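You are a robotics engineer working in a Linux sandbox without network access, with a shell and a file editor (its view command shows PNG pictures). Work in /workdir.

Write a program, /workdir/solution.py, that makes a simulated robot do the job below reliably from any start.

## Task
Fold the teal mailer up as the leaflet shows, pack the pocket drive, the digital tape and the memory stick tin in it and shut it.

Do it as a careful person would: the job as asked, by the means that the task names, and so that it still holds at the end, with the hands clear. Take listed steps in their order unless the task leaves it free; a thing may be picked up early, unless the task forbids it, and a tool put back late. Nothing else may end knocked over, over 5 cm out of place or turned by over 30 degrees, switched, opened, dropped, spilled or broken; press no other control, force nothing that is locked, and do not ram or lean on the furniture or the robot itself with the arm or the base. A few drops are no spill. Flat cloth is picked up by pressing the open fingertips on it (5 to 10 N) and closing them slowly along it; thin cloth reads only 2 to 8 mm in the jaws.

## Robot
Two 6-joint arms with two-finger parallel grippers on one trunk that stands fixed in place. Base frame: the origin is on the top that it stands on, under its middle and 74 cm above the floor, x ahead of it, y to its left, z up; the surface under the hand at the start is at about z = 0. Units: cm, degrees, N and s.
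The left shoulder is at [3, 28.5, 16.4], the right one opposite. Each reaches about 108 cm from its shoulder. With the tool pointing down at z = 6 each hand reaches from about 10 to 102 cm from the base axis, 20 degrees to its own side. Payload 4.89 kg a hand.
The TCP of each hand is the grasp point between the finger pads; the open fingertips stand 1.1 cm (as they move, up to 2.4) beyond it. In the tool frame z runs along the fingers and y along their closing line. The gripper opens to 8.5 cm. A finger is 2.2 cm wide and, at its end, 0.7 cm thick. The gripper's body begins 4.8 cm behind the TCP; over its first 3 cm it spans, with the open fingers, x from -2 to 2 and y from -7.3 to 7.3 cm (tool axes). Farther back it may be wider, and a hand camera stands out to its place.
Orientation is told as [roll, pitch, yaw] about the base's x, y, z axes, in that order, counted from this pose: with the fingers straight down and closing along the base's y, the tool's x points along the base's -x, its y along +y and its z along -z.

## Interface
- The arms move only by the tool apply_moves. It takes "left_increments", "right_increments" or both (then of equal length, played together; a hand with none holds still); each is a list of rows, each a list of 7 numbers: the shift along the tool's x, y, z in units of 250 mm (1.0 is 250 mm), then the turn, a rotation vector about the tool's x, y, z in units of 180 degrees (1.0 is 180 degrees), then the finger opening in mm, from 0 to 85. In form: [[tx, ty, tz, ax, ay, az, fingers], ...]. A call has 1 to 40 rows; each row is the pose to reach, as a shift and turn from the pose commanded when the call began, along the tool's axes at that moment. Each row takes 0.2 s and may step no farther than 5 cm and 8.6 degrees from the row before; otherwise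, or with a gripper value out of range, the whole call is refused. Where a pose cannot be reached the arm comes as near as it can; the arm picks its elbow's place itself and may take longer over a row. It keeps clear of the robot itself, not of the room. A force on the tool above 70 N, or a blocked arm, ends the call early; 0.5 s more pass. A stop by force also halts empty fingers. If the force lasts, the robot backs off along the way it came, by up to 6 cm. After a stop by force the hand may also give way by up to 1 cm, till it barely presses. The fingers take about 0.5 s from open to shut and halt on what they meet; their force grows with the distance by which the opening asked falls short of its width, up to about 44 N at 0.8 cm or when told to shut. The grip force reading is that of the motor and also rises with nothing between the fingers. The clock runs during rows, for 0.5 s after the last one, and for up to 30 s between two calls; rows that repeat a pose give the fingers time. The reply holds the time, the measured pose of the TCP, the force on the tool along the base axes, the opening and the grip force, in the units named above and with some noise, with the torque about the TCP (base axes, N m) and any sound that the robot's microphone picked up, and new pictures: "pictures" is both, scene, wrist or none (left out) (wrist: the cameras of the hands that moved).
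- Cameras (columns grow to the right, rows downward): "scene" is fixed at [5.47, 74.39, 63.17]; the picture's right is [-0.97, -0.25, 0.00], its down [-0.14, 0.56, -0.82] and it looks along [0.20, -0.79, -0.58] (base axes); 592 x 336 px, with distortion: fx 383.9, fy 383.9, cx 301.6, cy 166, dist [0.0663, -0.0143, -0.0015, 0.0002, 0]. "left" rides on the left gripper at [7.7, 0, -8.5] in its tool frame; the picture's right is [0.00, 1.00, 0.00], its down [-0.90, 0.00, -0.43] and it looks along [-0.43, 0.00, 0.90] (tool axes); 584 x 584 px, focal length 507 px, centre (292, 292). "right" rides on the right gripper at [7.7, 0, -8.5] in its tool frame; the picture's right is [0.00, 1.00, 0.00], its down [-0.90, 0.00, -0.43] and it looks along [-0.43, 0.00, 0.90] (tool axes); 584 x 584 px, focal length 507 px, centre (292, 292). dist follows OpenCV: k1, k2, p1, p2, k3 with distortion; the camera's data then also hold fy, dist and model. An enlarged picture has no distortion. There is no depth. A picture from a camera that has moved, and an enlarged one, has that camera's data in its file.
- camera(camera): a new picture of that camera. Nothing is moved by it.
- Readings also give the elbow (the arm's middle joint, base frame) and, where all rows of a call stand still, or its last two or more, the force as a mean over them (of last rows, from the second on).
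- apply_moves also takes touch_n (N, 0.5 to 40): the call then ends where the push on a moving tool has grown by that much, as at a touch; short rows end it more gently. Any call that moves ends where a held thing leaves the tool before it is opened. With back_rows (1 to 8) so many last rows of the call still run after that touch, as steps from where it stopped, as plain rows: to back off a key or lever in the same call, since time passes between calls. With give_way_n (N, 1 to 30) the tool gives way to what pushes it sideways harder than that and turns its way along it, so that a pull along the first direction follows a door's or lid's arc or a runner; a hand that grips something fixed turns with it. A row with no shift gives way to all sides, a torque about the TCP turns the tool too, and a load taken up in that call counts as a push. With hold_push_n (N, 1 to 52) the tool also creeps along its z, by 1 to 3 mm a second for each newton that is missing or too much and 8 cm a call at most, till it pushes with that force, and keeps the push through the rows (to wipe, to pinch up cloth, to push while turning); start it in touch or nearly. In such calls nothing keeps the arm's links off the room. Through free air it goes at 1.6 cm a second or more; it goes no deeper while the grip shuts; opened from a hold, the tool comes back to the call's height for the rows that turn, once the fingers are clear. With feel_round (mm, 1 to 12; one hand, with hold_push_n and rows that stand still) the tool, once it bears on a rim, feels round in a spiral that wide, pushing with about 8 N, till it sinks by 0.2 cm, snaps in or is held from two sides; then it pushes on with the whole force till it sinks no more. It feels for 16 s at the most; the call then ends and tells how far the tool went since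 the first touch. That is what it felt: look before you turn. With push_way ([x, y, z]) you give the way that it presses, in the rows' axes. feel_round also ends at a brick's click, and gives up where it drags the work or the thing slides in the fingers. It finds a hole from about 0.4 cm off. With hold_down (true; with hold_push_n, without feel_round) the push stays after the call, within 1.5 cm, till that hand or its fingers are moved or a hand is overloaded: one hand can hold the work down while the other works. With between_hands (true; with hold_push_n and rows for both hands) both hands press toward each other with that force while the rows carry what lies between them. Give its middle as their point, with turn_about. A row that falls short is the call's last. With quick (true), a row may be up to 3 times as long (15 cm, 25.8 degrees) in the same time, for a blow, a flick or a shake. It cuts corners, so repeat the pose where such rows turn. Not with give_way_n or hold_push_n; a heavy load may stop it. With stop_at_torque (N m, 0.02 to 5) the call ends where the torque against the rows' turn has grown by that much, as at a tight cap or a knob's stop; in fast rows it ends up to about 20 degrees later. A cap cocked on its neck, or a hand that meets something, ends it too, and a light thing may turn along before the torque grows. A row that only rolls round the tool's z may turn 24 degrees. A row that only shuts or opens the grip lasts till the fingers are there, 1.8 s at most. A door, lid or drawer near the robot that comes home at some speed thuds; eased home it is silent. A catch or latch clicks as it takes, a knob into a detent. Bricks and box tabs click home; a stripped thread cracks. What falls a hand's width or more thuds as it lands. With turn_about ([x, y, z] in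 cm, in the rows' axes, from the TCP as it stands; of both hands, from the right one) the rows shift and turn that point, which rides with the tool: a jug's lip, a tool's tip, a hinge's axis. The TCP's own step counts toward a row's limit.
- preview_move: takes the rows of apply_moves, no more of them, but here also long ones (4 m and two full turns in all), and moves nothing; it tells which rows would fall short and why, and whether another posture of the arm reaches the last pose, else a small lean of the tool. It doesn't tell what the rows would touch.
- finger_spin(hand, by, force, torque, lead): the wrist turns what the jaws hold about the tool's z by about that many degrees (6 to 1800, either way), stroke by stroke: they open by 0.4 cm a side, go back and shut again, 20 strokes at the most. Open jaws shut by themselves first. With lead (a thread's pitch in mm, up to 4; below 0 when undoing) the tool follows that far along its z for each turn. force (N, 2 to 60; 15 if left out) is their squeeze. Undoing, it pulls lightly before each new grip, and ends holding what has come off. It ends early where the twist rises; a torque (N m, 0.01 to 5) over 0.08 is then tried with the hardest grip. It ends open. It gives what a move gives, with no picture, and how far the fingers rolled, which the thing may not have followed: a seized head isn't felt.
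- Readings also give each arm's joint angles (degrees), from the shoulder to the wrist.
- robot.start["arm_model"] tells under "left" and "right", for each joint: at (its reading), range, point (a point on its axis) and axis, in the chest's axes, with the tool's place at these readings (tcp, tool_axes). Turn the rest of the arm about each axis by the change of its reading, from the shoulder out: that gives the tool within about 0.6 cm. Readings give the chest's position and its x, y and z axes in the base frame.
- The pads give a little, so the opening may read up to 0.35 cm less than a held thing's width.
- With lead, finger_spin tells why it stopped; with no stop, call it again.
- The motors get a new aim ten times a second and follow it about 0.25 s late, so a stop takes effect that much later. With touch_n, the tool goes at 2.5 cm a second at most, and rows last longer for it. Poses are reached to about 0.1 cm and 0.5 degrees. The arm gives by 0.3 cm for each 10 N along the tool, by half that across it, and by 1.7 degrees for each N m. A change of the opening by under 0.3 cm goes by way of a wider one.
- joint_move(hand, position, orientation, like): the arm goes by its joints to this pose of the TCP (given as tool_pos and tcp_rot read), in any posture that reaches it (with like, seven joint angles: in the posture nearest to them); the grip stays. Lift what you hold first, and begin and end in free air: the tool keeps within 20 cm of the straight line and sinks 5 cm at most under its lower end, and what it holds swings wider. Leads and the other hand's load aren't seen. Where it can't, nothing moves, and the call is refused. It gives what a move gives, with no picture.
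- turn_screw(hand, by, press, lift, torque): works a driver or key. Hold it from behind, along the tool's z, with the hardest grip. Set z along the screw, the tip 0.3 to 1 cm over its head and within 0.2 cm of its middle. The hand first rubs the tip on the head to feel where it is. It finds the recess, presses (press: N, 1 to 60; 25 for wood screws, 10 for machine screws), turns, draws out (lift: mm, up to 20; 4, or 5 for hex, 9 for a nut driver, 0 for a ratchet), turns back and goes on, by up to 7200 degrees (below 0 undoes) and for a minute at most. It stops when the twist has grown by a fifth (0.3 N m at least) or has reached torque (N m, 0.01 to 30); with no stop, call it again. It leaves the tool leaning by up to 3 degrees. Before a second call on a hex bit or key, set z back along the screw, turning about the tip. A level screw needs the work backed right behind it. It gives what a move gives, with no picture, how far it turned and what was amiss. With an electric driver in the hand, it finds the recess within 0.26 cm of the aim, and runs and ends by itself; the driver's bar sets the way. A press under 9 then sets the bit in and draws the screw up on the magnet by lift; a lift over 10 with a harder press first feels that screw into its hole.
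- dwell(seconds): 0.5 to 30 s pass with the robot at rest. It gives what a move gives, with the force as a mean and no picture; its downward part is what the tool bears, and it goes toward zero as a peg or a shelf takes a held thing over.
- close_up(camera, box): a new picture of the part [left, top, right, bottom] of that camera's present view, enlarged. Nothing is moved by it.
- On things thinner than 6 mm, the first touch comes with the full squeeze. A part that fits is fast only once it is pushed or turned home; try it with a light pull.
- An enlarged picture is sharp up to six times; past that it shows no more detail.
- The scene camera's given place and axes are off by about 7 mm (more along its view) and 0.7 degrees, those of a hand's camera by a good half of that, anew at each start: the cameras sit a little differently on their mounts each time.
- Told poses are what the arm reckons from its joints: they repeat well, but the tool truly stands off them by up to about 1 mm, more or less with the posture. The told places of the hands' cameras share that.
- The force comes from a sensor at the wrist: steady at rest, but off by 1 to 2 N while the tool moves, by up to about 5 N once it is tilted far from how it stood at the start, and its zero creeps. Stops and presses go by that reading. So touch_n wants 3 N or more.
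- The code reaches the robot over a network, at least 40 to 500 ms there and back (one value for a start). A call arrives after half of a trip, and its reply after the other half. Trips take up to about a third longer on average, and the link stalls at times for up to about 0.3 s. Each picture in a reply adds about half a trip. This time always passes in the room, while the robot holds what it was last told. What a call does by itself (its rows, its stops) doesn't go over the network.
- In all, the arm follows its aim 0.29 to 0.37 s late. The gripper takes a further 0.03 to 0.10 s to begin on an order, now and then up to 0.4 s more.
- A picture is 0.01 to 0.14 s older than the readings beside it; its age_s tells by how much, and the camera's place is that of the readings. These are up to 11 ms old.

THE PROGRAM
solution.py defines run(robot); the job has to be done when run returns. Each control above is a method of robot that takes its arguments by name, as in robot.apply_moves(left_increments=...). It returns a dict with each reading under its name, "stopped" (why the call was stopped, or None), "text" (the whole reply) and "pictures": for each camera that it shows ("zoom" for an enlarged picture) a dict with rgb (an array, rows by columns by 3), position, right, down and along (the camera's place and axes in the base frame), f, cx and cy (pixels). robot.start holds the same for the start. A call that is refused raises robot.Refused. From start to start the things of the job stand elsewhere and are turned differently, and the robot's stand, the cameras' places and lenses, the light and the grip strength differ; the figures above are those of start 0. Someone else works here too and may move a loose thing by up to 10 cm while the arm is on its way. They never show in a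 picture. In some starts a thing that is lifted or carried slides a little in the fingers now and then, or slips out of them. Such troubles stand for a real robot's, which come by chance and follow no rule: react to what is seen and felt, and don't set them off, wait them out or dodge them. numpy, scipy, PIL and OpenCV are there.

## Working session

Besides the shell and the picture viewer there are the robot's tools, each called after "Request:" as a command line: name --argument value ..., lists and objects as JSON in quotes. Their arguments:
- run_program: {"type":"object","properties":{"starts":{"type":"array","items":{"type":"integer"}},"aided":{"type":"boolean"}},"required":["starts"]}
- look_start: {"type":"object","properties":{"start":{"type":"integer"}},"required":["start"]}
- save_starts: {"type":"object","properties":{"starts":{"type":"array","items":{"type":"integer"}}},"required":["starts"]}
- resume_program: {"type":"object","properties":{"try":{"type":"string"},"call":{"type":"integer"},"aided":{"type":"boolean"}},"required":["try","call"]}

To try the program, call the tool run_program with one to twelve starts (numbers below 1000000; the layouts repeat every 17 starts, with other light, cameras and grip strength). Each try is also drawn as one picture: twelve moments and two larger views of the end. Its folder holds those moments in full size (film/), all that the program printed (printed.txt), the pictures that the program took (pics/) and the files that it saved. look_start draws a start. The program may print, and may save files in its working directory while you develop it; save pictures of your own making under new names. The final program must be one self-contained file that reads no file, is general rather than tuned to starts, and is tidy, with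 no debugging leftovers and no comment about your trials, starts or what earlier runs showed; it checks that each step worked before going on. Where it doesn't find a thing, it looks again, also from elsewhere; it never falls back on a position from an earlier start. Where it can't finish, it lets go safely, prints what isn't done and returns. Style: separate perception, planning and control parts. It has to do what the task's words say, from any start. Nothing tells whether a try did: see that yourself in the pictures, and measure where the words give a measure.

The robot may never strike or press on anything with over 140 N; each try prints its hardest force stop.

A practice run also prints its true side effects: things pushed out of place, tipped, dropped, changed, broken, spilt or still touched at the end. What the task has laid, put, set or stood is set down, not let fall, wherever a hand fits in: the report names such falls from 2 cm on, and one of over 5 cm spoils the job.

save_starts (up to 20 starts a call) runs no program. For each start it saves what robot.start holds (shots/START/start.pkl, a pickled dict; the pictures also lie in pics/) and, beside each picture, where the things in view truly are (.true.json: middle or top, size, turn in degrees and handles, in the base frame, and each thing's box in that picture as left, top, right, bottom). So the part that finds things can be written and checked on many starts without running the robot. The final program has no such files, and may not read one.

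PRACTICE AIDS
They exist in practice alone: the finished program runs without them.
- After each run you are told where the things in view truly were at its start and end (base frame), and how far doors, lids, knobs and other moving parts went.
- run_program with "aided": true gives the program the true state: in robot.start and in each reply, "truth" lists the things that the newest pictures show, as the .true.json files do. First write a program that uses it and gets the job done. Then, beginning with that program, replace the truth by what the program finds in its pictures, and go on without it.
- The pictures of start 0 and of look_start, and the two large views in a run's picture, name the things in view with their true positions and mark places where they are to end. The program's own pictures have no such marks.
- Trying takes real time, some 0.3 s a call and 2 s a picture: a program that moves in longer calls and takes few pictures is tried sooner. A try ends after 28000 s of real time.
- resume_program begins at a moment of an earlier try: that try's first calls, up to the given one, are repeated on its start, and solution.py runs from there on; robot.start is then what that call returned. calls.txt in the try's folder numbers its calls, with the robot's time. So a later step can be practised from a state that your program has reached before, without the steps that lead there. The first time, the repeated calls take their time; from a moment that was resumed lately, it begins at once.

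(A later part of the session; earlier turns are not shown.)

View /workdir/tmp/m.png

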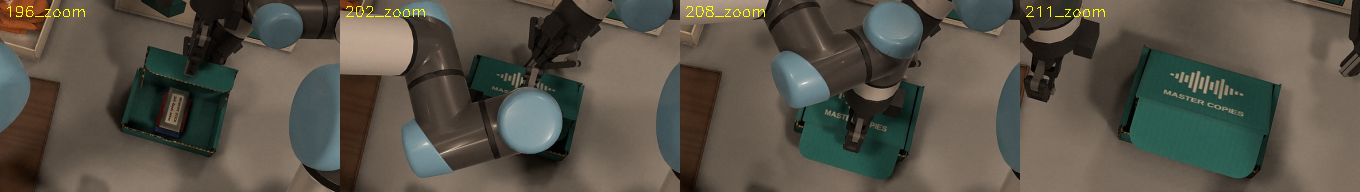

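```bash
cd /workdir; cat src/10_model.py src/40_control.py
```

```text
"""Fold the teal mailer, pack the drive, the tape and the tin in it, and shut it.

Parts: model (card and hand geometry), perception, planning, control, and the job's steps.
Lengths are in cm and angles in degrees. The mailer's own axes are u (along its walls,
to the right), v (from the front wall toward the lid) and z, from the middle of its floor.
"""
import itertools

import cv2
import numpy as np
from scipy import ndimage, optimize, sparse
from scipy.sparse import csgraph
from scipy.spatial.transform import Rotation

# ======================================================================================
# Model
# ======================================================================================

UP = np.array([0.0, 0.0, 1.0])
HANDS = ('left', 'right')
OTHER = {'left': 'right', 'right': 'left'}
SIGN = {'left': -1, 'right': 1}

# The robot.
ARM_FOOT = {'left': np.array([6.0, 42.0]), 'right': np.array([6.0, -42.0])}
TIP = 2.4                    # shut fingertips beyond the TCP
FINGER_HALF_WIDTH = 1.1
PAD = 0.65                   # thickness of a finger's end

# The blank.
CARD = 0.3
FLOOR_U, FLOOR_V = 9.82, 6.15
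WALL, WALL_TOP, INNER_WALL, LID, TUCK = 7.1, 0.71, 6.82, 11.97, 6.48
EAR_U, WING_U = 9.5, 8.67


class Failure(Exception):
    """A step could not be done."""


def turn(axis, degrees):
    return Rotation.from_rotvec(np.asarray(axis, float) * np.radians(degrees)).as_matrix()


def heading(degrees):
    return np.array([np.cos(np.radians(degrees)), np.sin(np.radians(degrees))])


def bearing(vector):
    return np.degrees(np.arctan2(vector[1], vector[0]))


def wrap(degrees, about=0.0):
    return (degrees - about + 180.0) % 360.0 - 180.0 + about


def rectangle(u0, u1, v0, v1):
    return [(u0, v0), (u1, v0), (u1, v1), (u0, v1)]


def make_panels():
    """Each panel's parent, outward direction, crease distance and convex outline when flat."""
    top, lid_end = FLOOR_V + WALL, FLOOR_V + WALL + LID
    tuck = [(8.25, lid_end), (8.25, 29.7), (7.7, 31.1), (6.3, lid_end + TUCK)]
    panels = {
        'floor': (None, (0, 0), 0, rectangle(-FLOOR_U, FLOOR_U, -FLOOR_V, FLOOR_V)),
        'front': ('floor', (0, -1), FLOOR_V, rectangle(-EAR_U, EAR_U, -top, -FLOOR_V)),
        'back': ('floor', (0, 1), FLOOR_V, rectangle(-EAR_U, EAR_U, FLOOR_V, top)),
        'lid': ('back', (0, 1), top, rectangle(-WING_U, WING_U, top, lid_end)),
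        'tuck': ('lid', (0, 1), lid_end, tuck + [(-u, v) for u, v in tuck[::-1]]),
    }
    ear = np.array([(EAR_U, 6.45), (15.05, 6.45), (15.05, 11.5), (12.3, 13.1), (EAR_U, 13.1)])
    wing = np.array([(WING_U, 13.6), (11.5, 15.0), (13.3, 16.8), (14.85, 18.7), (14.85, 22.4), (WING_U, 24.6)])
    a, b, c, d = np.cumsum([FLOOR_U, WALL, WALL_TOP, INNER_WALL])
    for side, s in SIGN.items():
        out = (s, 0)
        panels[side + ' front ear'] = ('front', out, EAR_U, ear * (s, -1))
        panels[side + ' back ear'] = ('back', out, EAR_U, ear * (s, 1))
        panels[side + ' wing'] = ('lid', out, WING_U, wing * (s, 1))
        panels[side + ' outer'] = ('floor', out, a, rectangle(s * a, s * b, -6.2, 6.2))
        panels[side + ' top'] = (side + ' outer', out, b, rectangle(s * b, s * c, -5.85, 5.85))
        panels[side + ' inner'] = (side + ' top', out, c, [(s * c, -5.85), (s * d, -5.6), (s * d, 5.6), (s * c, 5.85)])
    return {name: (parent, np.array([*out, 0.0]), crease, np.array([(u, v, CARD / 2) for u, v in outline]))
            for name, (parent, out, crease, outline) in panels.items()}


PANELS = make_panels()


def panel_placements(folds):
    """Rotation and shift of each panel in the mailer's axes, for the given crease angles."""
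    placed = {'floor': (np.eye(3), np.zeros(3))}
    for name, (parent, out, crease, _) in PANELS.items():
        if parent:
            rot, shift = placed[parent]
            fold = turn((out[1], -out[0], 0), folds.get(name, 0.0))
            pivot = out * crease + UP * CARD / 2
            placed[name] = (rot @ fold, shift + rot @ (pivot - fold @ pivot))
    return placed


class Frame:
    """A place and turn on the table."""

    def __init__(self, x, y, yaw):
        self.xy = np.array([x, y], float)
        self.yaw = float(yaw)
        self.rot = turn(UP, yaw)

    def to_base(self, points):
        return np.asarray(points, float) @ self.rot.T + [*self.xy, 0.0]

    def from_base(self, points):
        return (np.asarray(points, float) - [*self.xy, 0.0]) @ self.rot

    def direction(self, uv):
        return self.rot[:2, :2] @ np.asarray(uv, float)


BASE = Frame(0, 0, 0)


def finger_length(opening):
    """How far the fingertips stand beyond the TCP at an opening in mm."""
    return TIP - 5.715 * (0.9954 - np.sqrt(1 - (opening / 114.3 - 0.096) ** 2))


class Pose:
    """A hand's waypoint: where its shut fingertips are, its yaw, the lean of its wrist away
    from over them (a level vector, in degrees), its opening (mm) and the speed to get there."""

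    def __init__(self, tip, yaw, lean=(0, 0), grip=0.0, speed=22.0):
        self.tip = np.array(tip, float)
        self.yaw = float(yaw)
        self.lean = np.array(lean, float)
        self.grip = float(grip)
        self.speed = speed

    @classmethod
    def from_reading(cls, position, rpy, yaw_near):
        rot = Rotation.from_euler('xyz', rpy, degrees=True).as_matrix()
        axis = rot[:, 2]
        lean = axis[:2] / max(np.hypot(*axis[:2]), 1e-9) * np.degrees(np.arccos(min(1.0, axis[2])))
        yaw = bearing((turn((lean[1], -lean[0], 0), 1.0) @ rot)[:, 0])
        return cls(np.array(position) - TIP * axis, wrap(yaw, yaw_near), lean)

    @property
    def rot(self):
        return turn((-self.lean[1], self.lean[0], 0), 1.0) @ turn(UP, self.yaw) * [-1.0, 1.0, -1.0]

    @property
    def tcp(self):
        return self.tip - TIP * self.rot[:, 2]

    def but(self, shift=(0, 0, 0), z=None, **changes):
        values = {'tip': self.tip + shift, 'yaw': self.yaw, 'lean': self.lean, 'grip': self.grip, **changes}
        pose = Pose(**values)
        if z is not None:
            pose.tip[2] = z
        return pose

    def toward(self, goal, part):
        return Pose(self.tip + part * (goal.tip - self.tip), self.yaw + part * (goal.yaw - self.yaw),
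                    self.lean + part * (goal.lean - self.lean), goal.grip)


def hand_pose(hand, frame, point, camera, lean=(0, 0), grip=0.0, speed=22.0, contact=(0, 0, 0)):
    """The pose that brings the tool's point `contact` (tool axes, from the shut fingertips) to
    `point`, with the hand's camera on the side `camera`. All directions are in `frame`."""
    yaw = wrap(bearing(-frame.direction(camera)), 40 * SIGN[hand])
    pose = Pose(frame.to_base(point), yaw, frame.direction(lean), grip, speed)
    pose.tip = pose.tip - pose.rot @ contact
    return pose


def on_panel(name, u, v, folds, outside=CARD / 2):
    """Where the blank's point (u, v) on that panel's outer face is, once it is folded so."""
    rot, shift = panel_placements(folds)[name]
    return rot @ [u, v, CARD / 2 - outside] + shift


# ======================================================================================
# Control
# ======================================================================================

ROW_SECONDS = 0.2
ARM_GIVE = np.array([0.015, 0.015, 0.03])   # cm for each newton, along the tool's axes


class Hands:
    """Moves the two hands through waypoints and keeps their latest readings."""

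    def __init__(self, robot):
        self.robot = robot
        self.reply = robot.start
        self.aim = {}
        self.unsure = dict.fromkeys(HANDS, False)
        self.clicks = 0
        for hand in HANDS:
            joints = self.reply[hand + '_joint angles']
            self.aim[hand] = Pose((0, 0, 0), SIGN[hand] * (joints[0] - joints[6]), grip=min(85, self.width(hand) * 10))
            self.aim[hand] = self.at(hand)

    def at(self, hand):
        pose = Pose.from_reading(self.reply[hand + '_tool_pos'], self.reply[hand + '_tcp_rot'], self.aim[hand].yaw)
        return pose.but(grip=self.aim[hand].grip)

    def force(self, hand):
        return np.array(self.reply[hand + '_contact_force'])

    def width(self, hand):
        return self.reply[hand + '_grip_width']

    @staticmethod
    def _row_count(start, goal):
        angle = np.degrees(Rotation.from_matrix(start.rot.T @ start.toward(goal, 0.1).rot).magnitude()) * 10
        way = np.linalg.norm(goal.tip - start.tip)
        return int(np.ceil(max(1, angle / 7.8, way / (goal.speed * ROW_SECONDS) - 1e-6)))

    def _rows(self, paths, in_step):
        """Poses for each row. With in_step, the hands reach their n-th waypoints together."""
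        legs = {hand: list(zip([self.aim[hand]] + path, path)) for hand, path in paths.items()}
        counts = {hand: [self._row_count(*leg) for leg in legs[hand]] for hand in legs}
        if in_step:
            counts = dict.fromkeys(counts, np.max(list(counts.values()), axis=0))
        rows = {hand: [a.toward(b, (k + 1) / n) for (a, b), n in zip(legs[hand], counts[hand]) for k in range(n)]
                for hand in legs}
        length = max(map(len, rows.values()))
        return {hand: poses + poses[-1:] * (length - len(poses)) for hand, poses in rows.items()}

    def _increments(self, hand, poses):
        rot, tcp = self.aim[hand].rot, self.aim[hand].tcp
        return [[*((pose.tcp - tcp) @ rot / 25).tolist(),
                 *(Rotation.from_matrix(rot.T @ pose.rot).as_rotvec() / np.pi).tolist(), pose.grip] for pose in poses]

    def _note_aim(self, hand, last, pressed):
        """Keeps track of the pose that the robot counts its next rows from."""
        force, pose = self.force(hand), self.at(hand)
        if self.reply['stopped']:
            self.aim[hand], self.unsure[hand] = pose.but(grip=last.grip), False
        elif pressed or self.unsure[hand]:
            self.aim[hand] = last.but(tip=pose.tip - pose.rot @ (ARM_GIVE * (force @ pose.rot)))
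            self.unsure[hand] = np.linalg.norm(force) > 2.5
        else:
            self.aim[hand] = last

    def _play(self, rows, **options):
        self.reply = self.robot.apply_moves(
            **{hand + '_increments': self._increments(hand, poses) for hand, poses in rows.items()}, **options)
        for hand, poses in rows.items():
            self._note_aim(hand, poses[-1], 'hold_push_n' in options)
        self.clicks += self.reply['text'].count('click')
        if 'passed its limit' in (self.reply['stopped'] or ''):
            raise Failure('a hand met something hard')
        if 'out of reach' in self.reply['text']:
            raise Failure('a hand could not get where it had to go')
        return self.reply['stopped']

    def move(self, paths, in_step=False, **options):
        """Runs {hand: [waypoints]}; returns why the robot stopped early, or None."""
        rows = self._rows(paths, in_step)
        for first in range(0, len(next(iter(rows.values()))), 40):
            if self._play({hand: poses[first:first + 40] for hand, poses in rows.items()}, **options):
                return self.reply['stopped']
        return None

    def knead(self, hand, waypoints):
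        """Runs waypoints with card sliding between the jaws, which the robot may take for a lost hold."""
        for pose in waypoints:
            for _ in range(3):
                if not self.move({hand: [pose]}):
                    break

    def wait(self, seconds):
        self.reply = self.robot.dwell(seconds=seconds)

    def feel(self, hand, shift, speed, newtons):
        """Creeps along `shift` until something is touched; tells whether it was."""
        return bool(self.move({hand: [self.aim[hand].but(shift, speed=speed)]}, touch_n=newtons))

    def press_down(self, hand, newtons, rows=6):
        """Bears down from just above the card, and goes on doing so till the hand is moved."""
        pose = self.aim[hand]
        self.move({hand: [pose] * rows}, hold_push_n=newtons, hold_down=True, push_way=(-UP @ pose.rot).tolist())

    def grip(self, hand, opening):
        self.move({hand: [self.aim[hand].but(grip=opening)]})
        return self.width(hand)

    def picture(self, hand):
        return self.robot.camera(camera=hand)['pictures'][hand]
```

```bash
cd /workdir; cat src/50_steps.py; cat dev/hooks.py
```

```text
# ======================================================================================
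# Steps
# ======================================================================================

def chain_contact(links, folds, lean, inset):
    """Where a fingertip must be (distance out from the first crease, height) to hold a chain of
    panels at these folds from outside, `inset` from the chain's free edge."""
    slopes = np.cumsum(folds)
    edge = sum(link * heading(slope) for link, slope in zip(links, slopes)) + [0, CARD / 2]
    edge = edge + CARD / 2 * heading(slopes[-1] - 90)
    return edge - inset * heading(max(slopes[-1], 90 - lean))


class Pusher:
    """A shut hand that works with its narrow side in an upright plane across a crease."""

    def __init__(self, hand, frame, out, crease, along=0.0, camera=1):
        self.hand, self.frame, self.out, self.camera = hand, frame, np.array(out, float), camera
        self.origin = self.out * crease + np.abs(self.out[::-1]) * along

    def pose(self, reach, z, lean=0.0, speed=22.0):
        return hand_pose(self.hand, self.frame, [*(self.origin + self.out * reach), z], self.camera * self.out,
                         self.out * lean, speed=speed, contact=(-self.camera * FINGER_HALF_WIDTH, 0, 0))

    def where(self, pose):
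        corner = self.frame.from_base(pose.tip - self.camera * FINGER_HALF_WIDTH * pose.rot[:, 0])
        return (corner[:2] - self.origin) @ self.out, corner[2]


def touching(hand, frame, panel, spot, folds, camera, lean, speed=8.0):
    """The pose in which the shut fingertips just touch that spot of a panel's outer face."""
    point = on_panel(panel, *spot, folds)
    normal = frame.rot @ (on_panel(panel, *spot, folds, outside=CARD / 2 + 1) - point)
    pose = hand_pose(hand, frame, point, camera, lean)
    across = np.abs(normal @ pose.rot)
    return pose.but(normal * (FINGER_HALF_WIDTH * across[0] + PAD * across[1]), speed=speed)


def press_on(hands, hand, frame, spot, camera, lean=(0, 0), via=(), meanwhile=()):
    """Sets a shut fingertip on the card and holds it down. The other hand may travel meanwhile."""
    pose = hand_pose(hand, frame, (*spot, CARD + 0.35), camera, lean)
    paths = {hand: [*via, pose.but(z=11), pose.but(z=2), pose.but(speed=8)]}
    if meanwhile:
        paths[OTHER[hand]] = list(meanwhile)
    hands.move(paths)
    hands.press_down(hand, 30)


def lift_edge(hands, pusher, edge, panel, top):
    """Catches a flat panel's free edge with the side of a fingertip and swings it up to `top`."""
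    hand, preload, rows = pusher.hand, 0.35, round(top / 9)
    hands.move({hand: [pusher.pose(edge + 0.8, 2), pusher.pose(edge + 0.8, 0.25, speed=8)]})
    hands.feel(hand, (0, 0, -0.7), 0.25, 3)
    if not hands.feel(hand, (*pusher.frame.direction(-1.8 * pusher.out), 0), 0.45, 4):
        return False
    reach, z = pusher.where(hands.at(hand))
    arc = [pusher.pose(reach - preload * k / 2, z) for k in (1, 2)]
    for k in range(1, rows + 1):
        out, up = panel * heading(top * k / rows)
        arc.append(pusher.pose(reach - preload - panel + out - 0.5 * k / rows, z + up))
    hands.move({hand: arc})
    return np.linalg.norm(hands.force(hand)) > 1.5


def raise_front_wall(hands, frame, hand, u):
    pusher = Pusher(hand, frame, (0, -1), FLOOR_V, u)
    at = lambda fold, inset, lean, speed: pusher.pose(*chain_contact([WALL], [fold], 20, inset), lean, speed)
    press_on(hands, OTHER[hand], frame, (u, 9), (-1, 0.3), meanwhile=[pusher.pose(WALL + 0.8, 20), pusher.pose(WALL + 0.8, 3)])
    lift_edge(hands, pusher, WALL, WALL, 70)
    hands.move({hand: [pusher.pose(WALL + 1, 7, 10), pusher.pose(WALL + 0.3, 1.2, 20, 10)]
                + [at(fold, 2.4, 20, 7) for fold in (32, 45, 60, 75, 90)]
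                + [at(112, 2, 15, 7), at(135, 1.5, 10, 7), at(160, 1.4, 0, 0.7)]})
    hands.wait(3.5)
    hands.move({hand: [at(fold, 1.5, 10, 10) for fold in (135, 110, 85)] + [pusher.pose(2, 11)]})


def handle(hand, frame, z=3.0, grip=0.0, v=-FLOOR_V, speed=22.0):
    """The pose of a hand that holds the front wall."""
    return hand_pose(hand, frame, (4 * SIGN[hand], v, z), (SIGN[hand], 0), grip=grip, speed=speed)


def take_handle(hands, hand, frame, z=3.0, via=(), meanwhile=()):
    paths = {hand: [*via, handle(hand, frame, 11, 46, -6.7), handle(hand, frame, 5, 46, -6.7, 12), handle(hand, frame, z, 46, speed=8)]}
    if meanwhile:
        paths[OTHER[hand]] = list(meanwhile)
    hands.move(paths)
    hands.move({hand: [handle(hand, frame, z)] * 3})


def leave_handle(hand, frame, z=3.0):
    return [handle(hand, frame, z, 30)] * 2 + [handle(hand, frame, 11, 30)]


def raise_back_wall(hands, frame):
    reach = WALL + LID + TUCK
    pusher = Pusher('left', frame, (0, 1), FLOOR_V, 2.5, camera=-1)
    hands.move({'right': [handle('right', frame, 0.95)], 'left': [pusher.pose(reach + 0.8, 15)]})
    lift_edge(hands, pusher, reach, TUCK, 64)
    press_on(hands, 'left', frame, (-18.5, 2), (-1, 0), (-15, 0), via=[pusher.pose(reach + 0.3, 7), pusher.pose(reach - 2, 12)])

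    def folds(back, lid, tuck):
        return {'back': back, 'lid': lid, 'tuck': tuck}

    def beside(u, z, speed=22):
        return hand_pose('right', frame, (u, 29, z), (1, 0), (35, 0), speed=speed, contact=(FINGER_HALF_WIDTH, 0, 0))

    def under(angles, depth):
        return hand_pose('right', frame, on_panel('tuck', 8.25, 29.2, folds(*angles)), (1, 0), (35, 0), speed=6,
                         contact=(-FINGER_HALF_WIDTH, 0, -depth))

    def behind(panel, v, angles, speed=8, lean=15):
        return hand_pose('right', frame, on_panel(panel, 3, v, folds(*angles)), (0, 1), (0, lean), speed=speed,
                         contact=(-FINGER_HALF_WIDTH, 0, 0))

    hands.move({'right': leave_handle('right', frame, 1.2) + [beside(12, 10), beside(12, 2), beside(12, 0.2, 8)]})
    hands.move({'right': [beside(11.5, 0.15, 3), beside(8.8, 0.15, 3)]})
    hands.move({'right': [under((6, 6, 32), 3)] + [under((back, 13, 36), 3.5) for back in (15, 28, 40)]})
    hands.move({'right': [behind('tuck', 27, (62, 13, 33)), behind('lid', 24, (80, 12, 30)), behind('lid', 20, (95, 10, 30)),
                          behind('lid', 15, (108, 5, 30)), behind('back', 11.6, (120, 0, 30))]})
    hands.move({'right': [behind('back', 11.7, (135, 0, 0), lean=10), behind('back', 11.8, (160, 0, 0), 0.7, 5)]})
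    hands.wait(3.5)
    hands.move({'right': [behind('back', 11.6, (back, 0, 0), 10) for back in (135, 115, 95, 75)] + [behind('lid', 20, (75, 0, 0), 20)]})


def ear_paths(hand, frame, wall):
    """The way in, which bends an ear well past square, and the way out. At the back wall the
    hand leans outward and forward, to pass the lid's wing."""
    s, w, name = SIGN[hand], 1 if wall == 'back' else -1, f'{hand} {wall} ear'

    def stance(fold):
        if wall == 'front':
            return (0, -1), np.array([20 * s, 6]) * np.interp(fold, (0, 60), (0, 1))
        part = np.interp(fold, (0, 70), (0, 1))
        return heading(-30 - 15 * part) * (s, 1), (s * (43 - 7 * part), -15 * part)

    def free(u, v, z, fold, speed=22):
        return hand_pose(hand, frame, (s * u, w * v, z), *stance(fold), speed=speed)

    def at(fold, speed=8):
        spot = (s * (EAR_U + 4.4), w * (FLOOR_V + 2.2))
        return touching(hand, frame, name, spot, {wall: 90, name: fold}, *stance(fold), speed)

    approach = [free(19.5, 4, 7, 0), free(18, 12.3, 4, 0)] if wall == 'back' else [free(13.4, 12, 10, 0)]
    sweep = [at(fold) for fold in (0, 20, 40, 60, 80, 100, 120, 135, 148)]
    leave = [at(fold, 12) for fold in (120, 100, 80, 65)] + [free(16, 2.5, 3, 70), free(18, 2, 9, 70)]
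    return approach + [free(13.4, 12, 2.6, 0, 15)] + sweep, leave


def fold_ear(hands, frame, hand, wall):
    bend, leave = ear_paths(hand, frame, wall)
    hands.move({hand: bend})
    hands.wait(3.5)
    hands.move({hand: leave})


def side_hold(hand, frame, z=1.4, grip=0.0, v=0.0, speed=22.0):
    """The pose of a hand that holds its own side's double wall."""
    return hand_pose(hand, frame, (SIGN[hand] * 9.48, v, z), (0, -1), (0, -15), grip, speed)


def roll_paths(hand, frame):
    """The inner finger swings the strip up and bends it over; the outer one comes down behind it."""
    s = SIGN[hand]

    def jaws(folds, spot, lean=0, grip=None, spare=0.0, speed=6):
        slopes = np.cumsum(folds)
        out, z = sum(link * heading(slope) for link, slope in zip((WALL, WALL_TOP, spot, 0.8), (*slopes, slopes[-1] - 90)))
        if grip is None:
            grip, speed = 10 * (CARD / 2 + spare - out - 0.55), 3
        return hand_pose(hand, frame, (s * (FLOOR_U + out), -0.8, z + CARD / 2), (0, -1), (s * lean, 0), grip, speed,
                         contact=(0, s * (grip / 20 + 0.55), finger_length(grip) - TIP - 0.55))

    swing = [jaws((0, 0, 20), 9.5, 25, 0, speed=20), jaws((0, 0, 25), 6.5, 25, 0, speed=10), jaws((0, 0, 42), 5, 25, 0)]
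    swing += [jaws((outer, 8, 56), 4.6, lean, grip) for outer, lean, grip in (
        (2, 25, 0), (20, 20, 0), (40, 14, 0), (50, 11, 10), (60, 8, 20), (70, 5, 30), (80, 2, 40), (88, 0, 48), (94, 0, 55))]
    roll = [jaws((92, 15, 75), 4.5, spare=1.3), jaws((91, 20, 90), 4.4, spare=0.7), jaws((90, 20, 105), 4.3, spare=0.1),
            jaws((90, 25, 120), 4.3), jaws((90, 42, 122), 4.3), jaws((90, 58, 120), 4.3)]
    return swing, roll


def roll_side(hands, frame, hand):
    pusher = Pusher(hand, frame, (SIGN[hand], 0), FLOOR_U, -0.8)
    reach = WALL + WALL_TOP + INNER_WALL
    hands.move({hand: [pusher.pose(reach + 0.8, 10)]})
    lift_edge(hands, pusher, reach, INNER_WALL, 70)
    swing, roll = roll_paths(hand, frame)
    hands.move({hand: [pusher.pose(reach + 0.6, 7, 15)] + swing})
    hands.knead(hand, roll + [side_hold(hand, frame, 2.4, 14, speed=4), side_hold(hand, frame, 1.4, 14, speed=4)])
    hands.clicks = 0
    hands.move({hand: [side_hold(hand, frame, 1.4, 7)] * 3 + [side_hold(hand, frame, 0.1, 7, speed=1)]})
    hands.press_down(hand, 46, 14)
    hands.grip(hand, 14)
    hands.press_down(hand, 46, 10)
    hands.move({hand: [side_hold(hand, frame, 1.6, 14, speed=4)]})


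def wing_paths(hand, frame):
    s, name = SIGN[hand], hand + ' wing'

    def at(fold, speed=8):
        lid = -np.interp(fold, (90, 150), (0, 8))
        lean = (s * np.interp(fold, (0, 90, 160), (35, 30, 10)), -np.interp(fold, (0, 90, 160), (-20, 10, 32)))
        return touching(hand, frame, name, (s * (WING_U + 5.0), FLOOR_V + WALL + 5.3), {'back': 85, 'lid': lid, name: fold},
                        heading(np.interp(fold, (0, 160), (20, -70))) * (s, 1), lean, speed)

    return at


def lid_jaws(hand, frame, lid, tuck, on_lid, on_tuck, back=87, speed=6):
    """Open jaws astride the tuck's crease, their tips that far from it on the lid and on the tuck."""
    folds, crease = {'back': back, 'lid': lid, 'tuck': tuck}, FLOOR_V + WALL + LID
    rear, front = on_panel('lid', 0, crease - on_lid, folds), on_panel('tuck', 0, crease + on_tuck, folds)
    grip = 10 * np.linalg.norm(rear - front)
    return hand_pose(hand, frame, (rear + front) / 2, (SIGN[hand], 0), (0, -bearing((rear - front)[1:])), grip, speed,
                     contact=(0, 0, finger_length(grip) - TIP))
# ---------------- dev hooks ----------------
import json as _json, sys as _sys, pickle as _pickle
np.set_printoptions(suppress=True, linewidth=200)
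LOG = open('log.txt', 'w')
def log(*a):
    print(*a, file=LOG); LOG.flush()
SH = {'front wall':'F','back wall':'B','lid':'L','tuck flap':'T','left front ear':'lfe','right front ear':'rfe','left back ear':'lbe','right back ear':'rbe','left outer wall':'lo','left wall top':'lt','left inner wall':'li','right outer wall':'ro','right wall top':'rt','right inner wall':'ri','left lid wing':'lw','right lid wing':'rw'}
TRUTH = {}
SHOWN = {}
def note_truth(r):
    for t in r.get('truth') or []: TRUTH[t['name']] = t
    s = []
    names = [t['name'] for t in r.get('truth') or []]
    if 'teal mailer' in names:
        m = TRUTH['teal mailer']; v = (tuple(m['centre']), m['yaw'], m['tilt'])
        if SHOWN.get('M') != v: s.append(f"M{m['centre']} y{m['yaw']:.0f} t{m['tilt']}"); SHOWN['M'] = v
    for k, v in SH.items():
        if 'teal mailer ' + k in names:
            a = TRUTH['teal mailer ' + k]['now']
            if abs(a - SHOWN.get(v, 0)) >= 1.5: s.append(f"{v}={a:.0f}"); SHOWN[v] = a
    for k in ('pocket drive', 'digital tape', 'memory stick tin'):
        if k in names:
            m = TRUTH[k]; v = (tuple(m['centre']), m['yaw'], m['tilt'])
            if SHOWN.get(k) != v: s.append(f"{k.split()[-1]}{m['centre']} y{m['yaw']:.0f} t{m['tilt']}"); SHOWN[k] = v
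    return ' '.join(s)
def true_frame():
    m = TRUTH['teal mailer']
    return Frame(m['centre'][0], m['centre'][1], m['yaw'])
class Spy:
    """Wraps the robot: logs each call; with PEEK adds a scene picture (for the truth)."""
    def __init__(s, robot, peek):
        s._r = robot; s.start = robot.start; s.Refused = robot.Refused; s.peek = peek; s.n = 0
        log('start', note_truth(robot.start))
    def __getattr__(s, name):
        f = getattr(s._r, name)
        def call(**kw):
            if name == 'apply_moves' and s.peek and 'pictures' not in kw: kw['pictures'] = s.peek
            r = f(**kw); s.n += 1
            fr = _sys._getframe(1); where = []
            while fr and len(where) < 2:
                if fr.f_code.co_name not in ('move', '_play', 'call', '<dictcomp>', '<listcomp>', 'go'): where.append(fr.f_code.co_name)
                fr = fr.f_back
            tru = note_truth(r)
            txt = f"{s.n} {'<'.join(where)} {r.get('t')}"
            if name in ('apply_moves', 'dwell'):
                F = true_frame() if 'teal mailer' in TRUTH else FRAME[0]
                for h in HANDS:
                    if h + '_increments' in kw or np.linalg.norm(r[h + '_contact_force']) > 2:
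                        p = Pose.from_reading(r[h + '_tool_pos'], r[h + '_tcp_rot'], 0)
                        txt += f" {h[0].upper() if h + '_increments' in kw else h[0]}"
                        if h + '_increments' in kw: txt += "(%.1f %.1f %.2f) g%.2f " % (*F.from_base(p.tip), r[h + '_grip_width'])
                        txt += "f(%.0f %.0f %.0f)" % tuple(np.array(r[h + '_contact_force']) @ F.rot + 0.0)
                extra = [l for l in r['text'].split('\n') if not l.startswith(('t:', 'left_', 'right_', 'chest', 'left joints', 'right joints', 'pictures', 'truth')) and 'mean' not in l]
                txt += ' ' + ' '.join(e[:110] for e in extra)
            log(txt.replace('-0 ', '0 ').replace('-0)', '0)'), '|', tru)
            if name == 'camera' and kw['camera'] != 'scene':
                _pickle.dump({'pic': r['pictures'][kw['camera']], 'hand': kw['camera'], 'truth': dict(TRUTH), 'reply': {k: v for k, v in LAST[0].items() if k not in ('pictures', 'truth')}}, open(f'view{s.n:03d}.pkl', 'wb'))
            if name in ('apply_moves', 'dwell'): LAST[0] = r
            return r
        return call
FRAME = [BASE]; LAST = [{}]
def zoom(robot, P, half=50):
    pic = SCENE[0] = SCENE[0] or robot.camera(camera='scene')['pictures']['scene']
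    d = np.array(P) - np.array(pic['position']); z = d @ np.array(pic['along'])
    x = pic['cx'] + pic['f'] * (d @ np.array(pic['right'])) / z; y = pic['cy'] + pic['f'] * (d @ np.array(pic['down'])) / z
    return robot.close_up(camera='scene', box=[max(0, int(x - half * 1.4)), max(0, int(y - half)), min(592, int(x + half * 1.4)), min(336, int(y + half))])
SCENE = [None]

def begin(robot, peek='scene'):
    robot = Spy(robot, peek); H = Hands(robot); LAST[0] = robot.start
    SCENE[0] = robot.camera(camera='scene')['pictures']['scene']
    for h in HANDS:
        if robot.start[h + '_grip_force'] > 10 or H.width(h) < 0.15: H.aim[h].grip = 0
        if np.linalg.norm(H.force(h)) > 2.5: H.reply = dict(H.reply, stopped=None); H._note_aim(h, H.aim[h], True)
    return robot, H, true_frame()
```

```bash
cd /workdir; for f in dev/exp.py dev/exp_close.py dev/exp_pack.py dev/exp_full.py dev/geo.py dev/build.sh dev/show.sh; do echo "## $f"; cat $f; done; cat runs/030_start7/log.txt
```

```text
## dev/exp.py
def run(robot):
    robot, H, F = begin(robot)
    h, o = 'left', 'right'; s = -1
    END = FLOOR_V + WALL + LID + TUCK
    back = touching(o, F, 'back', (0, FLOOR_V + 1.5), {'back': 85}, (0.7, 0.7), (22, 38))
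    J = lambda *a, **k: lid_jaws(h, F, *a, **k)
    H.move({o: [side_hold(o, F, 4, 25, -3.2)] * 2 + [side_hold(o, F, 10, 25, -4.7), side_hold(o, F, 11, 0, -5).but(F.rot @ (11, 0, 0)), back.but(F.rot @ (19, 2, 3)), back.but(F.rot @ (0, 2, 0)), back.but(speed=4)]})
    H.move({h: [J(-8, 40, 1, 6).but(z=28), J(-10, 45, 1, 6).but((0, 0, 1.5))]})
    H.move({h: [J(-5, 54, 1, 5.2), J(-3, 65, 1.3, 5), J(0, 75, 1.5, 4.8)]})
    zoom(robot, F.to_base((0, 0, 12)), 60)
    H.knead(h, [J(2, 90, 2, 4.5), J(5, 108, 2.5, 4.5), J(20, 108, 3, 4.5), J(40, 108, 3.5, 4.5), J(56, 108, 4, 4.3)])
    zoom(robot, F.to_base((0, 0, 8)), 50)
    H.knead(h, [J(67, 108, 4, 4.0)])
    def top(lid, lean, grip, speed=4):
        p = on_panel('lid', 0, FLOOR_V + WALL + LID - 4, {'back': 87, 'lid': lid})
        return hand_pose(h, F, p, (s, 0), (0, lean), grip, speed, contact=(0, -s * grip / 20, finger_length(grip) - TIP))
    H.knead(h, [top(68, -18, 62), top(70, -5, 72)])
    H.move({h: [top(80, 8, 72), top(90, 12, 72), top(95, 12, 72, 1)]})
    H.wait(4)
    zoom(robot, F.to_base((0, 0, 8)), 50)
    H.move({h: [top(90, 12, 72, 2), top(80, 12, 72), top(70, 12, 72), top(50, 0, 72).but(F.rot @ (-20, 0, 3))], o: [back.but(F.rot @ (3, 3, 0)), back.but(F.rot @ (18, 3, 5))]})
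    H.wait(5)
    zoom(robot, F.to_base((0, 0, 8)), 40)
## dev/exp_close.py
def run(robot):
    robot, H, F = begin(robot)
    h, o = 'left', 'right'; s = -1
    END = FLOOR_V + WALL + LID + TUCK
    def edge(t, lid, up=0, speed=4):
        p = on_panel('tuck', 0, END, {'back': 85.7, 'lid': lid, 'tuck': t})
        return hand_pose(h, F, p + (0, np.interp(t, (60, 95), (0, 0.3)), up), (0, -1), (0, -12), speed=speed)
    H.move({h: [H.aim[h].but(z=29, grip=0), edge(29.4, -4.7, 4, 22)], o: [side_hold(o, F, 12, 30, -5).but(F.rot @ (6, 0, 0)), side_hold(o, F, 10, 30, -4.7), side_hold(o, F, 4, 30, -3.2, 10)]})
    H.move({o: [side_hold(o, F, 4, 5, -3.2)] * 3, h: [edge(29.4, -4.7, 0.3, 8)]})
    H.move({h: [edge(40, -4.7), edge(50, -4)]})
    H.move({h: [edge(62, -3), edge(75, -2)]})
    H.move({h: [edge(88, -1), edge(100, 0)]})
    H.move({h: [edge(108, 0)]})
    zoom(robot, F.to_base((0, 0, 12)), 60)
    H.move({h: [edge(t, 0, 0.5, 8) for t in (90, 70, 50)] + [edge(50, 0, 4, 10)]})
    back = touching(o, F, 'back', (0, FLOOR_V + 1.5), {'back': 85}, (0, 1), (15, 38))
    J = lambda *a, **k: lid_jaws(h, F, *a, **k)
    H.move({o: [side_hold(o, F, 4, 25, -3.2)] * 2 + [side_hold(o, F, 10, 25, -4.7), side_hold(o, F, 11, 0, -5).but(F.rot @ (11, 0, 0)), back.but(F.rot @ (19, 2, 3)), back.but(F.rot @ (0, 2, 0)), back.but(speed=4)]})
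    H.move({h: [J(-8, 40, 1, 6).but(z=28), J(-10, 45, 1, 6).but((0, 0, 1.5))]})
    H.move({h: [J(-5, 54, 1, 5.2), J(-3, 65, 1.3, 5), J(0, 75, 1.5, 4.8)]})
    zoom(robot, F.to_base((0, 0, 12)), 60)
    H.knead(h, [J(2, 90, 2, 4.5), J(5, 108, 2.5, 4.5), J(20, 108, 3, 4.5), J(40, 108, 3.5, 4.5), J(56, 108, 4, 4.3)])
    zoom(robot, F.to_base((0, 0, 8)), 50)
    H.knead(h, [J(67, 108, 4, 4.0)])
    def top(lid, lean, grip, speed=4):
        p = on_panel('lid', 0, FLOOR_V + WALL + LID - 4, {'back': 87, 'lid': lid})
        return hand_pose(h, F, p, (s, 0), (0, lean), grip, speed, contact=(0, -s * grip / 20, finger_length(grip) - TIP))
    H.knead(h, [top(68, -18, 62), top(70, -5, 72)])
    H.move({h: [top(80, 8, 72), top(90, 12, 72), top(95, 12, 72, 1)]})
    H.wait(4)
    zoom(robot, F.to_base((0, 0, 8)), 50)
    H.move({h: [top(90, 12, 72, 2), top(80, 12, 72), top(70, 12, 72), top(50, 0, 72).but(F.rot @ (-20, 0, 3))], o: [back.but(F.rot @ (3, 3, 0)), back.but(F.rot @ (18, 3, 5))]})
    H.wait(5)
    zoom(robot, F.to_base((0, 0, 8)), 40)
## dev/exp_pack.py
def run(robot):
    robot, H, F = begin(robot)
    h = 'right'
    H.move({h: [side_hold(h, F, 11, 30, -2), side_hold(h, F, 1.6, 30, speed=10)]})
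    H.move({h: [side_hold(h, F, 1.6, 14)] * 2 + [side_hold(h, F, 0.0, 14, speed=1)]})
    H.press_down(h, 46, 10)
    H.move({h: [side_hold(h, F, 3.5, 14, -2.5, speed=4)]})
    H.move({h: [side_hold(h, F, 3.5, 0, -2.5)] * 3})
    F = Frame(30, -6, -90)
    H.move({h: [side_hold(h, F, 3.5, 0, -2.5, speed=6)]})
    H.move({h: [side_hold(h, F, 3.5, 30, -2.5)] * 2 + [side_hold(h, F, 11, 30, -4), side_hold(h, F, 14, 30).but((8, -10, 0))]})
    h = 'left'; level = CARD
    for name, width, thick in (('pocket drive', 5.5, 1.6), ('digital tape', 5.8, 1.6), ('memory stick tin', 4.5, 1.7)):
        t = TRUTH[name]; I = Frame(*t['centre'][:2], t['yaw'] + 90)
        lean = 28; g = 10 * width + 14
        def at(frame, z, grip, v=0, speed=22): return hand_pose(h, frame, (0, v + 0.3, z), (0, -1), (0, -lean), grip, speed, contact=(0, 0, finger_length(10 * width) - TIP))
        H.move({h: [H.aim[h].but(z=14), at(I, 14, g), at(I, 4, g), at(I, 1.5, g, speed=6)]})
        H.move({h: [at(I, 1.5, 0)] * 3})
        H.move({h: [at(I, 3, 0, speed=5), at(I, 11, 0, speed=15)] + [at(I, 11, 0)] * 3}); log(H.reply.get('left_mean force'))
        H.move({h: [at(F, 11, 0, -3, 15).but((0, 12, 0), speed=15), at(F, 11, 0, -3, 15), at(F, 9.5, 0, 0.3, 8), at(F, level + 1.5, 0, 0.3, 6)]})
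        H.feel(h, (0, 0, -1.2), 0.4, 4)
        H.move({h: [H.aim[h].but(grip=g)] * 2 + [at(F, 11, g, -1.5, 12)]})
        level += thick
    zoom(robot, F.to_base((0, 0, 5)), 45)
    for h in HANDS:
        o = OTHER[h]; at = wing_paths(h, F); s = SIGN[h]
        H.move({h: [at(-20).but(F.rot @ (s * 6, -12, 0))], o: [side_hold(o, F, 12, 30, -5).but(F.rot @ (-s * 6, 0, 0)), side_hold(o, F, 10, 30, -4.7), side_hold(o, F, 4, 30, -3.2, 10)]})
        H.move({o: [side_hold(o, F, 4, 0, -3.2)] * 3, h: [at(-20).but(F.rot @ (s * 6, 0, 0)), at(-20)]})
        H.move({h: [at(a) for a in (0, 20, 40, 60, 80, 100, 120, 140, 150, 160)]})
        H.wait(4)
        H.move({h: [at(a, 10) for a in (140, 120, 100, 80, 60)] + [at(60).but(F.rot @ (s * 6, -4, 0))]})
        zoom(robot, F.to_base((0, 0, 10)), 60)
        H.move({o: [side_hold(o, F, 4, 25, -3.2)] * 2 + [side_hold(o, F, 10, 25, -4.7), side_hold(o, F, 12, 25, -5).but(F.rot @ (-s * 8, 0, 0))]})
    zoom(robot, F.to_base((0, 0, 10)), 60)
## dev/exp_full.py
def run(robot):
    robot, H, F = begin(robot)
    raise_front_wall(H, F, 'right', -3)
    F = true_frame()
    take_handle(H, 'right', F, 1.2, meanwhile=[H.aim['left'].but(z=14), Pose((38, 8, 20), -150)])
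    F = Frame(16.5, -11, -82)
    H.move({'right': [handle('right', F, 1.2, speed=6)]})
    raise_back_wall(H, F)
    F = true_frame()
    take_handle(H, 'right', F, via=[H.aim['right'].but((1, 0, 0), z=29), handle('right', F, 29, 46)], meanwhile=[H.aim['left'].but(z=14), Pose((33, 22, 16), 0)])
    F = Frame(37, -8, -90)
    H.move({'right': [handle('right', F, speed=8)]})
    fold_ear(H, F, 'left', 'back'); fold_ear(H, F, 'left', 'front')
    H.move({'right': leave_handle('right', F) + [hand_pose('right', F, (20, -2, 11), (0, -1), (20, 0))], 'left': [hand_pose('left', F, (-17, -2, 11), (-1, 0))]})
    press_on(H, 'left', F, (-6.5, -0.7), (-1, 0))
    fold_ear(H, F, 'right', 'back'); fold_ear(H, F, 'right', 'front')
    zoom(robot, F.to_base((0, 0, 5)), 60)
    roll_side(H, F, 'right')
    zoom(robot, F.to_base((5, 0, 5)), 45)
    H.move({'right': [H.aim['right'].but(grip=30)] * 2 + [H.aim['right'].but(grip=30, z=10), H.aim['right'].but((0, -15, 0), grip=30, z=12)]})
    zoom(robot, F.to_base((5, 0, 5)), 45)
## dev/geo.py
"""Offline clearance between the hand and the card."""
import glob,numpy as np
G={}
for f in sorted(glob.glob('/workdir/src/*.py')): exec(open(f).read(),G)
globals().update(G)
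np.set_printoptions(suppress=True,precision=2,linewidth=200)
def _samples(o,step=0.4):
    pts=[]
    for a,b in zip(o,np.roll(o,-1,0)):
        n=int(np.linalg.norm(b-a)/step)+1; pts+=[a+(b-a)*k/n for k in range(n)]
    lo,hi=o.min(0),o.max(0)
    for u in np.arange(lo[0],hi[0],step*1.6):
        for v in np.arange(lo[1],hi[1],step*1.6):
            if cv2.pointPolygonTest(o[:,:2].astype('f'),(u,v),False)>0: pts.append((u,v,CARD/2))
    return np.array(pts)
SAMP={n:_samples(p[3]) for n,p in PANELS.items()}
def box(P,lo,hi):
    d=np.maximum(np.array(lo)-P,P-np.array(hi)); return np.linalg.norm(np.maximum(d,0),axis=1)+np.minimum(d.max(1),0)
def link(P,a,b,r,hx):
    a,b=np.array(a),np.array(b); q=P[:,1:]-a; t=np.clip(q@(b-a)/((b-a)@(b-a)),0,1); d=np.stack([np.linalg.norm(q-t[:,None]*(b-a),axis=1)-r,abs(P[:,0])-hx],1)
    return np.linalg.norm(np.maximum(d,0),axis=1)+np.minimum(d.max(1),0)
def hand_sdf(pose,P):
    """dict part -> distances; coordinates x, |y|, h above the shut tip"""
    Q=(P-pose.tip)@pose.rot; Q[:,2]*=-1; Q[:,1]=abs(Q[:,1])
    g=pose.grip/20; t=TIP-finger_length(pose.grip); k=g/4.25
    kn=(5.6+0.7*np.sin(k*1.5),8.7+2.3*k)
    parts={'pad':box(Q,(-1.1,g-(0.7 if g==0 else 0),t),(1.1,g+0.65,t+3.8)),
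     'backing':box(Q,(-0.8,g,t+0.6),(0.8,g+1.25,t+4.6)),
     'links':np.min([link(Q,(g+0.8,t+4.5),(g+2.6,t+4.9),0.6,1.4),link(Q,(g+2.6,t+4.9),kn,0.7,1.4),link(Q,kn,(3.06,10.7),0.75,1.4),link(Q,(g+0.8,t+4.5),(1.3,10.1),0.6,1.95)],0),
     'body':np.min([box(Q,(-2,-3.0,7.2),(2,3.0,12)),box(Q,(-3,-4.0,10),(3,4.0,13)),np.maximum(np.hypot(Q[:,0],Q[:,1])-4,np.maximum(12-Q[:,2],Q[:,2]-33))],0),
     'backbox':box(Q,(-5.3,-1.6,10.7),(0,1.6,14.4)),'camera':box(Q,(0,-1.8,10.5),(9.8,1.8,14.4))}
    return parts
def card(folds,frame=BASE):
    return {n:frame.to_base(SAMP[n]@r.T+s) for n,(r,s) in panel_placements(folds).items()}
def clear(pose,pts,skip=(),only=None):
    """(distance, panel, part) list; pad/backing may touch the panels in skip"""
    out=[]
    for n,P in pts.items():
        if only and n not in only: continue
        for part,d in hand_sdf(pose,P).items():
            if n in skip and part in('pad','backing'): continue
            out.append((round(d.min()-CARD/2,2),n,part))
    return sorted(out)
def worst(pose,pts,skip=(),k=3):
    seen=[];o=[]
    for d,n,p in clear(pose,pts,skip):
        if n not in seen: seen.append(n); o.append(f'{n}/{p} {d}')
    return '; '.join(o[:k])
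## dev/build.sh
#!/bin/bash
# build.sh [exp file]: dev build with hooks; no argument = final build
cd /workdir
if [ -z "$1" ]; then cat src/*.py > solution.py; else cat src/*.py dev/hooks.py $1 > solution.py; fi
python -m py_compile solution.py
## dev/show.sh
cd /workdir; d=${D:-$(dev/last.sh)}; sed -e 's/<<module>//; s/<run//; s/ g0.00//g; s/: the force on the tool changed[^|]*/ /; s/  */ /g' $d/log.txt | cut -c1-230 | grep -v '^[0-9]* zoom.*| $' | tail -n +${FROM:-1}; echo $d; tail -1 $d/calls.txt; python dev/mont.py tmp/m.png ${1:-3} ${2:-450} $d/pics/*zoom.png
start M[29.9, -6.0, 0.2] y-90 t0 F=84 B=86 L=2 T=54 lfe=90 rfe=90 rbe=90 li=91 ro=90 rt=85 ri=95 rw=96 drive[30.6, -5.8, 1.1] y-180 t0 tape[30.4, -6.0, 2.7] y-180 t0 tin[30.4, -5.9, 4.4] y-180 t0
1 begin<run None | 
2 run<<module> 390.4 R(0.0 7.5 1.49) g0.00 f(0 1 0)  | lo=90 lt=88
3 run<<module> 394.8 L(0.0 7.0 22.22) g6.92 f(0 0 0)  | lw=96
4 run<<module> 396.7 L(-0.0 4.8 18.96) g5.65 f(1 1 1)  | L=4 T=68
5 zoom<run None | 
6 knead<run 397.9 L(0.0 4.4 18.12) g5.15 f(-1 0 2)  | T=86
7 knead<run 399.1 L(0.0 4.1 17.16) g4.67 f(3 1 3)  | L=8 T=104
8 knead<run 400.4 L(0.0 1.7 15.89) g4.85 f(2 0 3) rf(0 2 -1)  | L=20 T=106
9 knead<run 401.9 L(0.0 -0.9 13.52) g5.20 f(0 0 5)  | L=38
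10 knead<run 403.2 L(-0.0 -2.1 11.15) g5.20 f(1 -1 5)  | L=54 tape[30.4, -5.9, 2.7] y-180 t0
11 zoom<run None | 
12 knead<run 404.4 L(0.1 -2.7 9.55) g5.05 f(0 0 5)  | M[30.0, -5.9, 0.2] y-90 t0 L=66 drive[30.7, -5.7, 1.1] y-180 t0 tape[30.5, -5.9, 2.7] y-180 t0 tin[30.5, -5.9, 4.4] y-180 t0
13 knead<run 405.7 L(0.1 -3.4 9.34) g6.25 f(0 1 2)  | B=87 T=85 drive[30.7, -5.8, 1.1] y-180 t0 tin[30.6, -5.9, 4.4] y-179 t0
14 knead<run 406.8 L(0.1 -4.3 9.44) g7.28 f(-1 1 2)  | L=68 T=61 drive[30.7, -5.7, 1.1] y-180 t0
15 run<<module> 409.1 L(0.0 -4.9 7.34) g7.47 f(-1 4 7)  | M[29.9, -6.0, 0.2] y-90 t0 B=91 L=85 T=39 rt=84 drive[30.6, -5.8, 1.1] y-180 t0 tape[30.4, -5.9, 2.7] y-180 t0 tin[30.6, -5.8, 4.4] y-179 t1
16 wait<run 413.7 lf(0 4 7)  | M[29.8, -6.0, 0.2] y-90 t0 drive[30.5, -5.8, 1.1] y-180 t0 tape[30.3, -5.9, 2.7] y-180 t0 tin[30.5, -5.8, 4.4] y-179 t0
17 zoom<run None | 
18 run<<module> 416.7 L(-19.8 -2.7 14.92) g7.25 f(0 0 0) R(18.2 10.5 6.50) g0.00 f(0 1 0)  | M[29.8, -5.8, 0.2] y-90 t0 T=51 drive[30.5, -5.6, 1.1] y180 t0 tape[30.3, -5.8, 2.7] y180 t0 tin[30.5, -5.7, 4.4] y-180 t0
19 wait<run 422.3  | 
20 zoom<run None | 
```

```bash
cd /workdir; ls runs/030_start7 runs/030_start7/film; cat runs/030_start7/printed.txt | tail -20
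```

```text
runs/030_start7:
calls.txt
film
film.png
log.txt
pics
printed.txt
solution.py

runs/030_start7/film:
00_366s.png
01_383s.png
02_390s.png
03_395s.png
04_398s.png
05_399s.png
06_402s.png
07_403s.png
08_406s.png
09_407s.png
10_417s.png
11_422s.png
```

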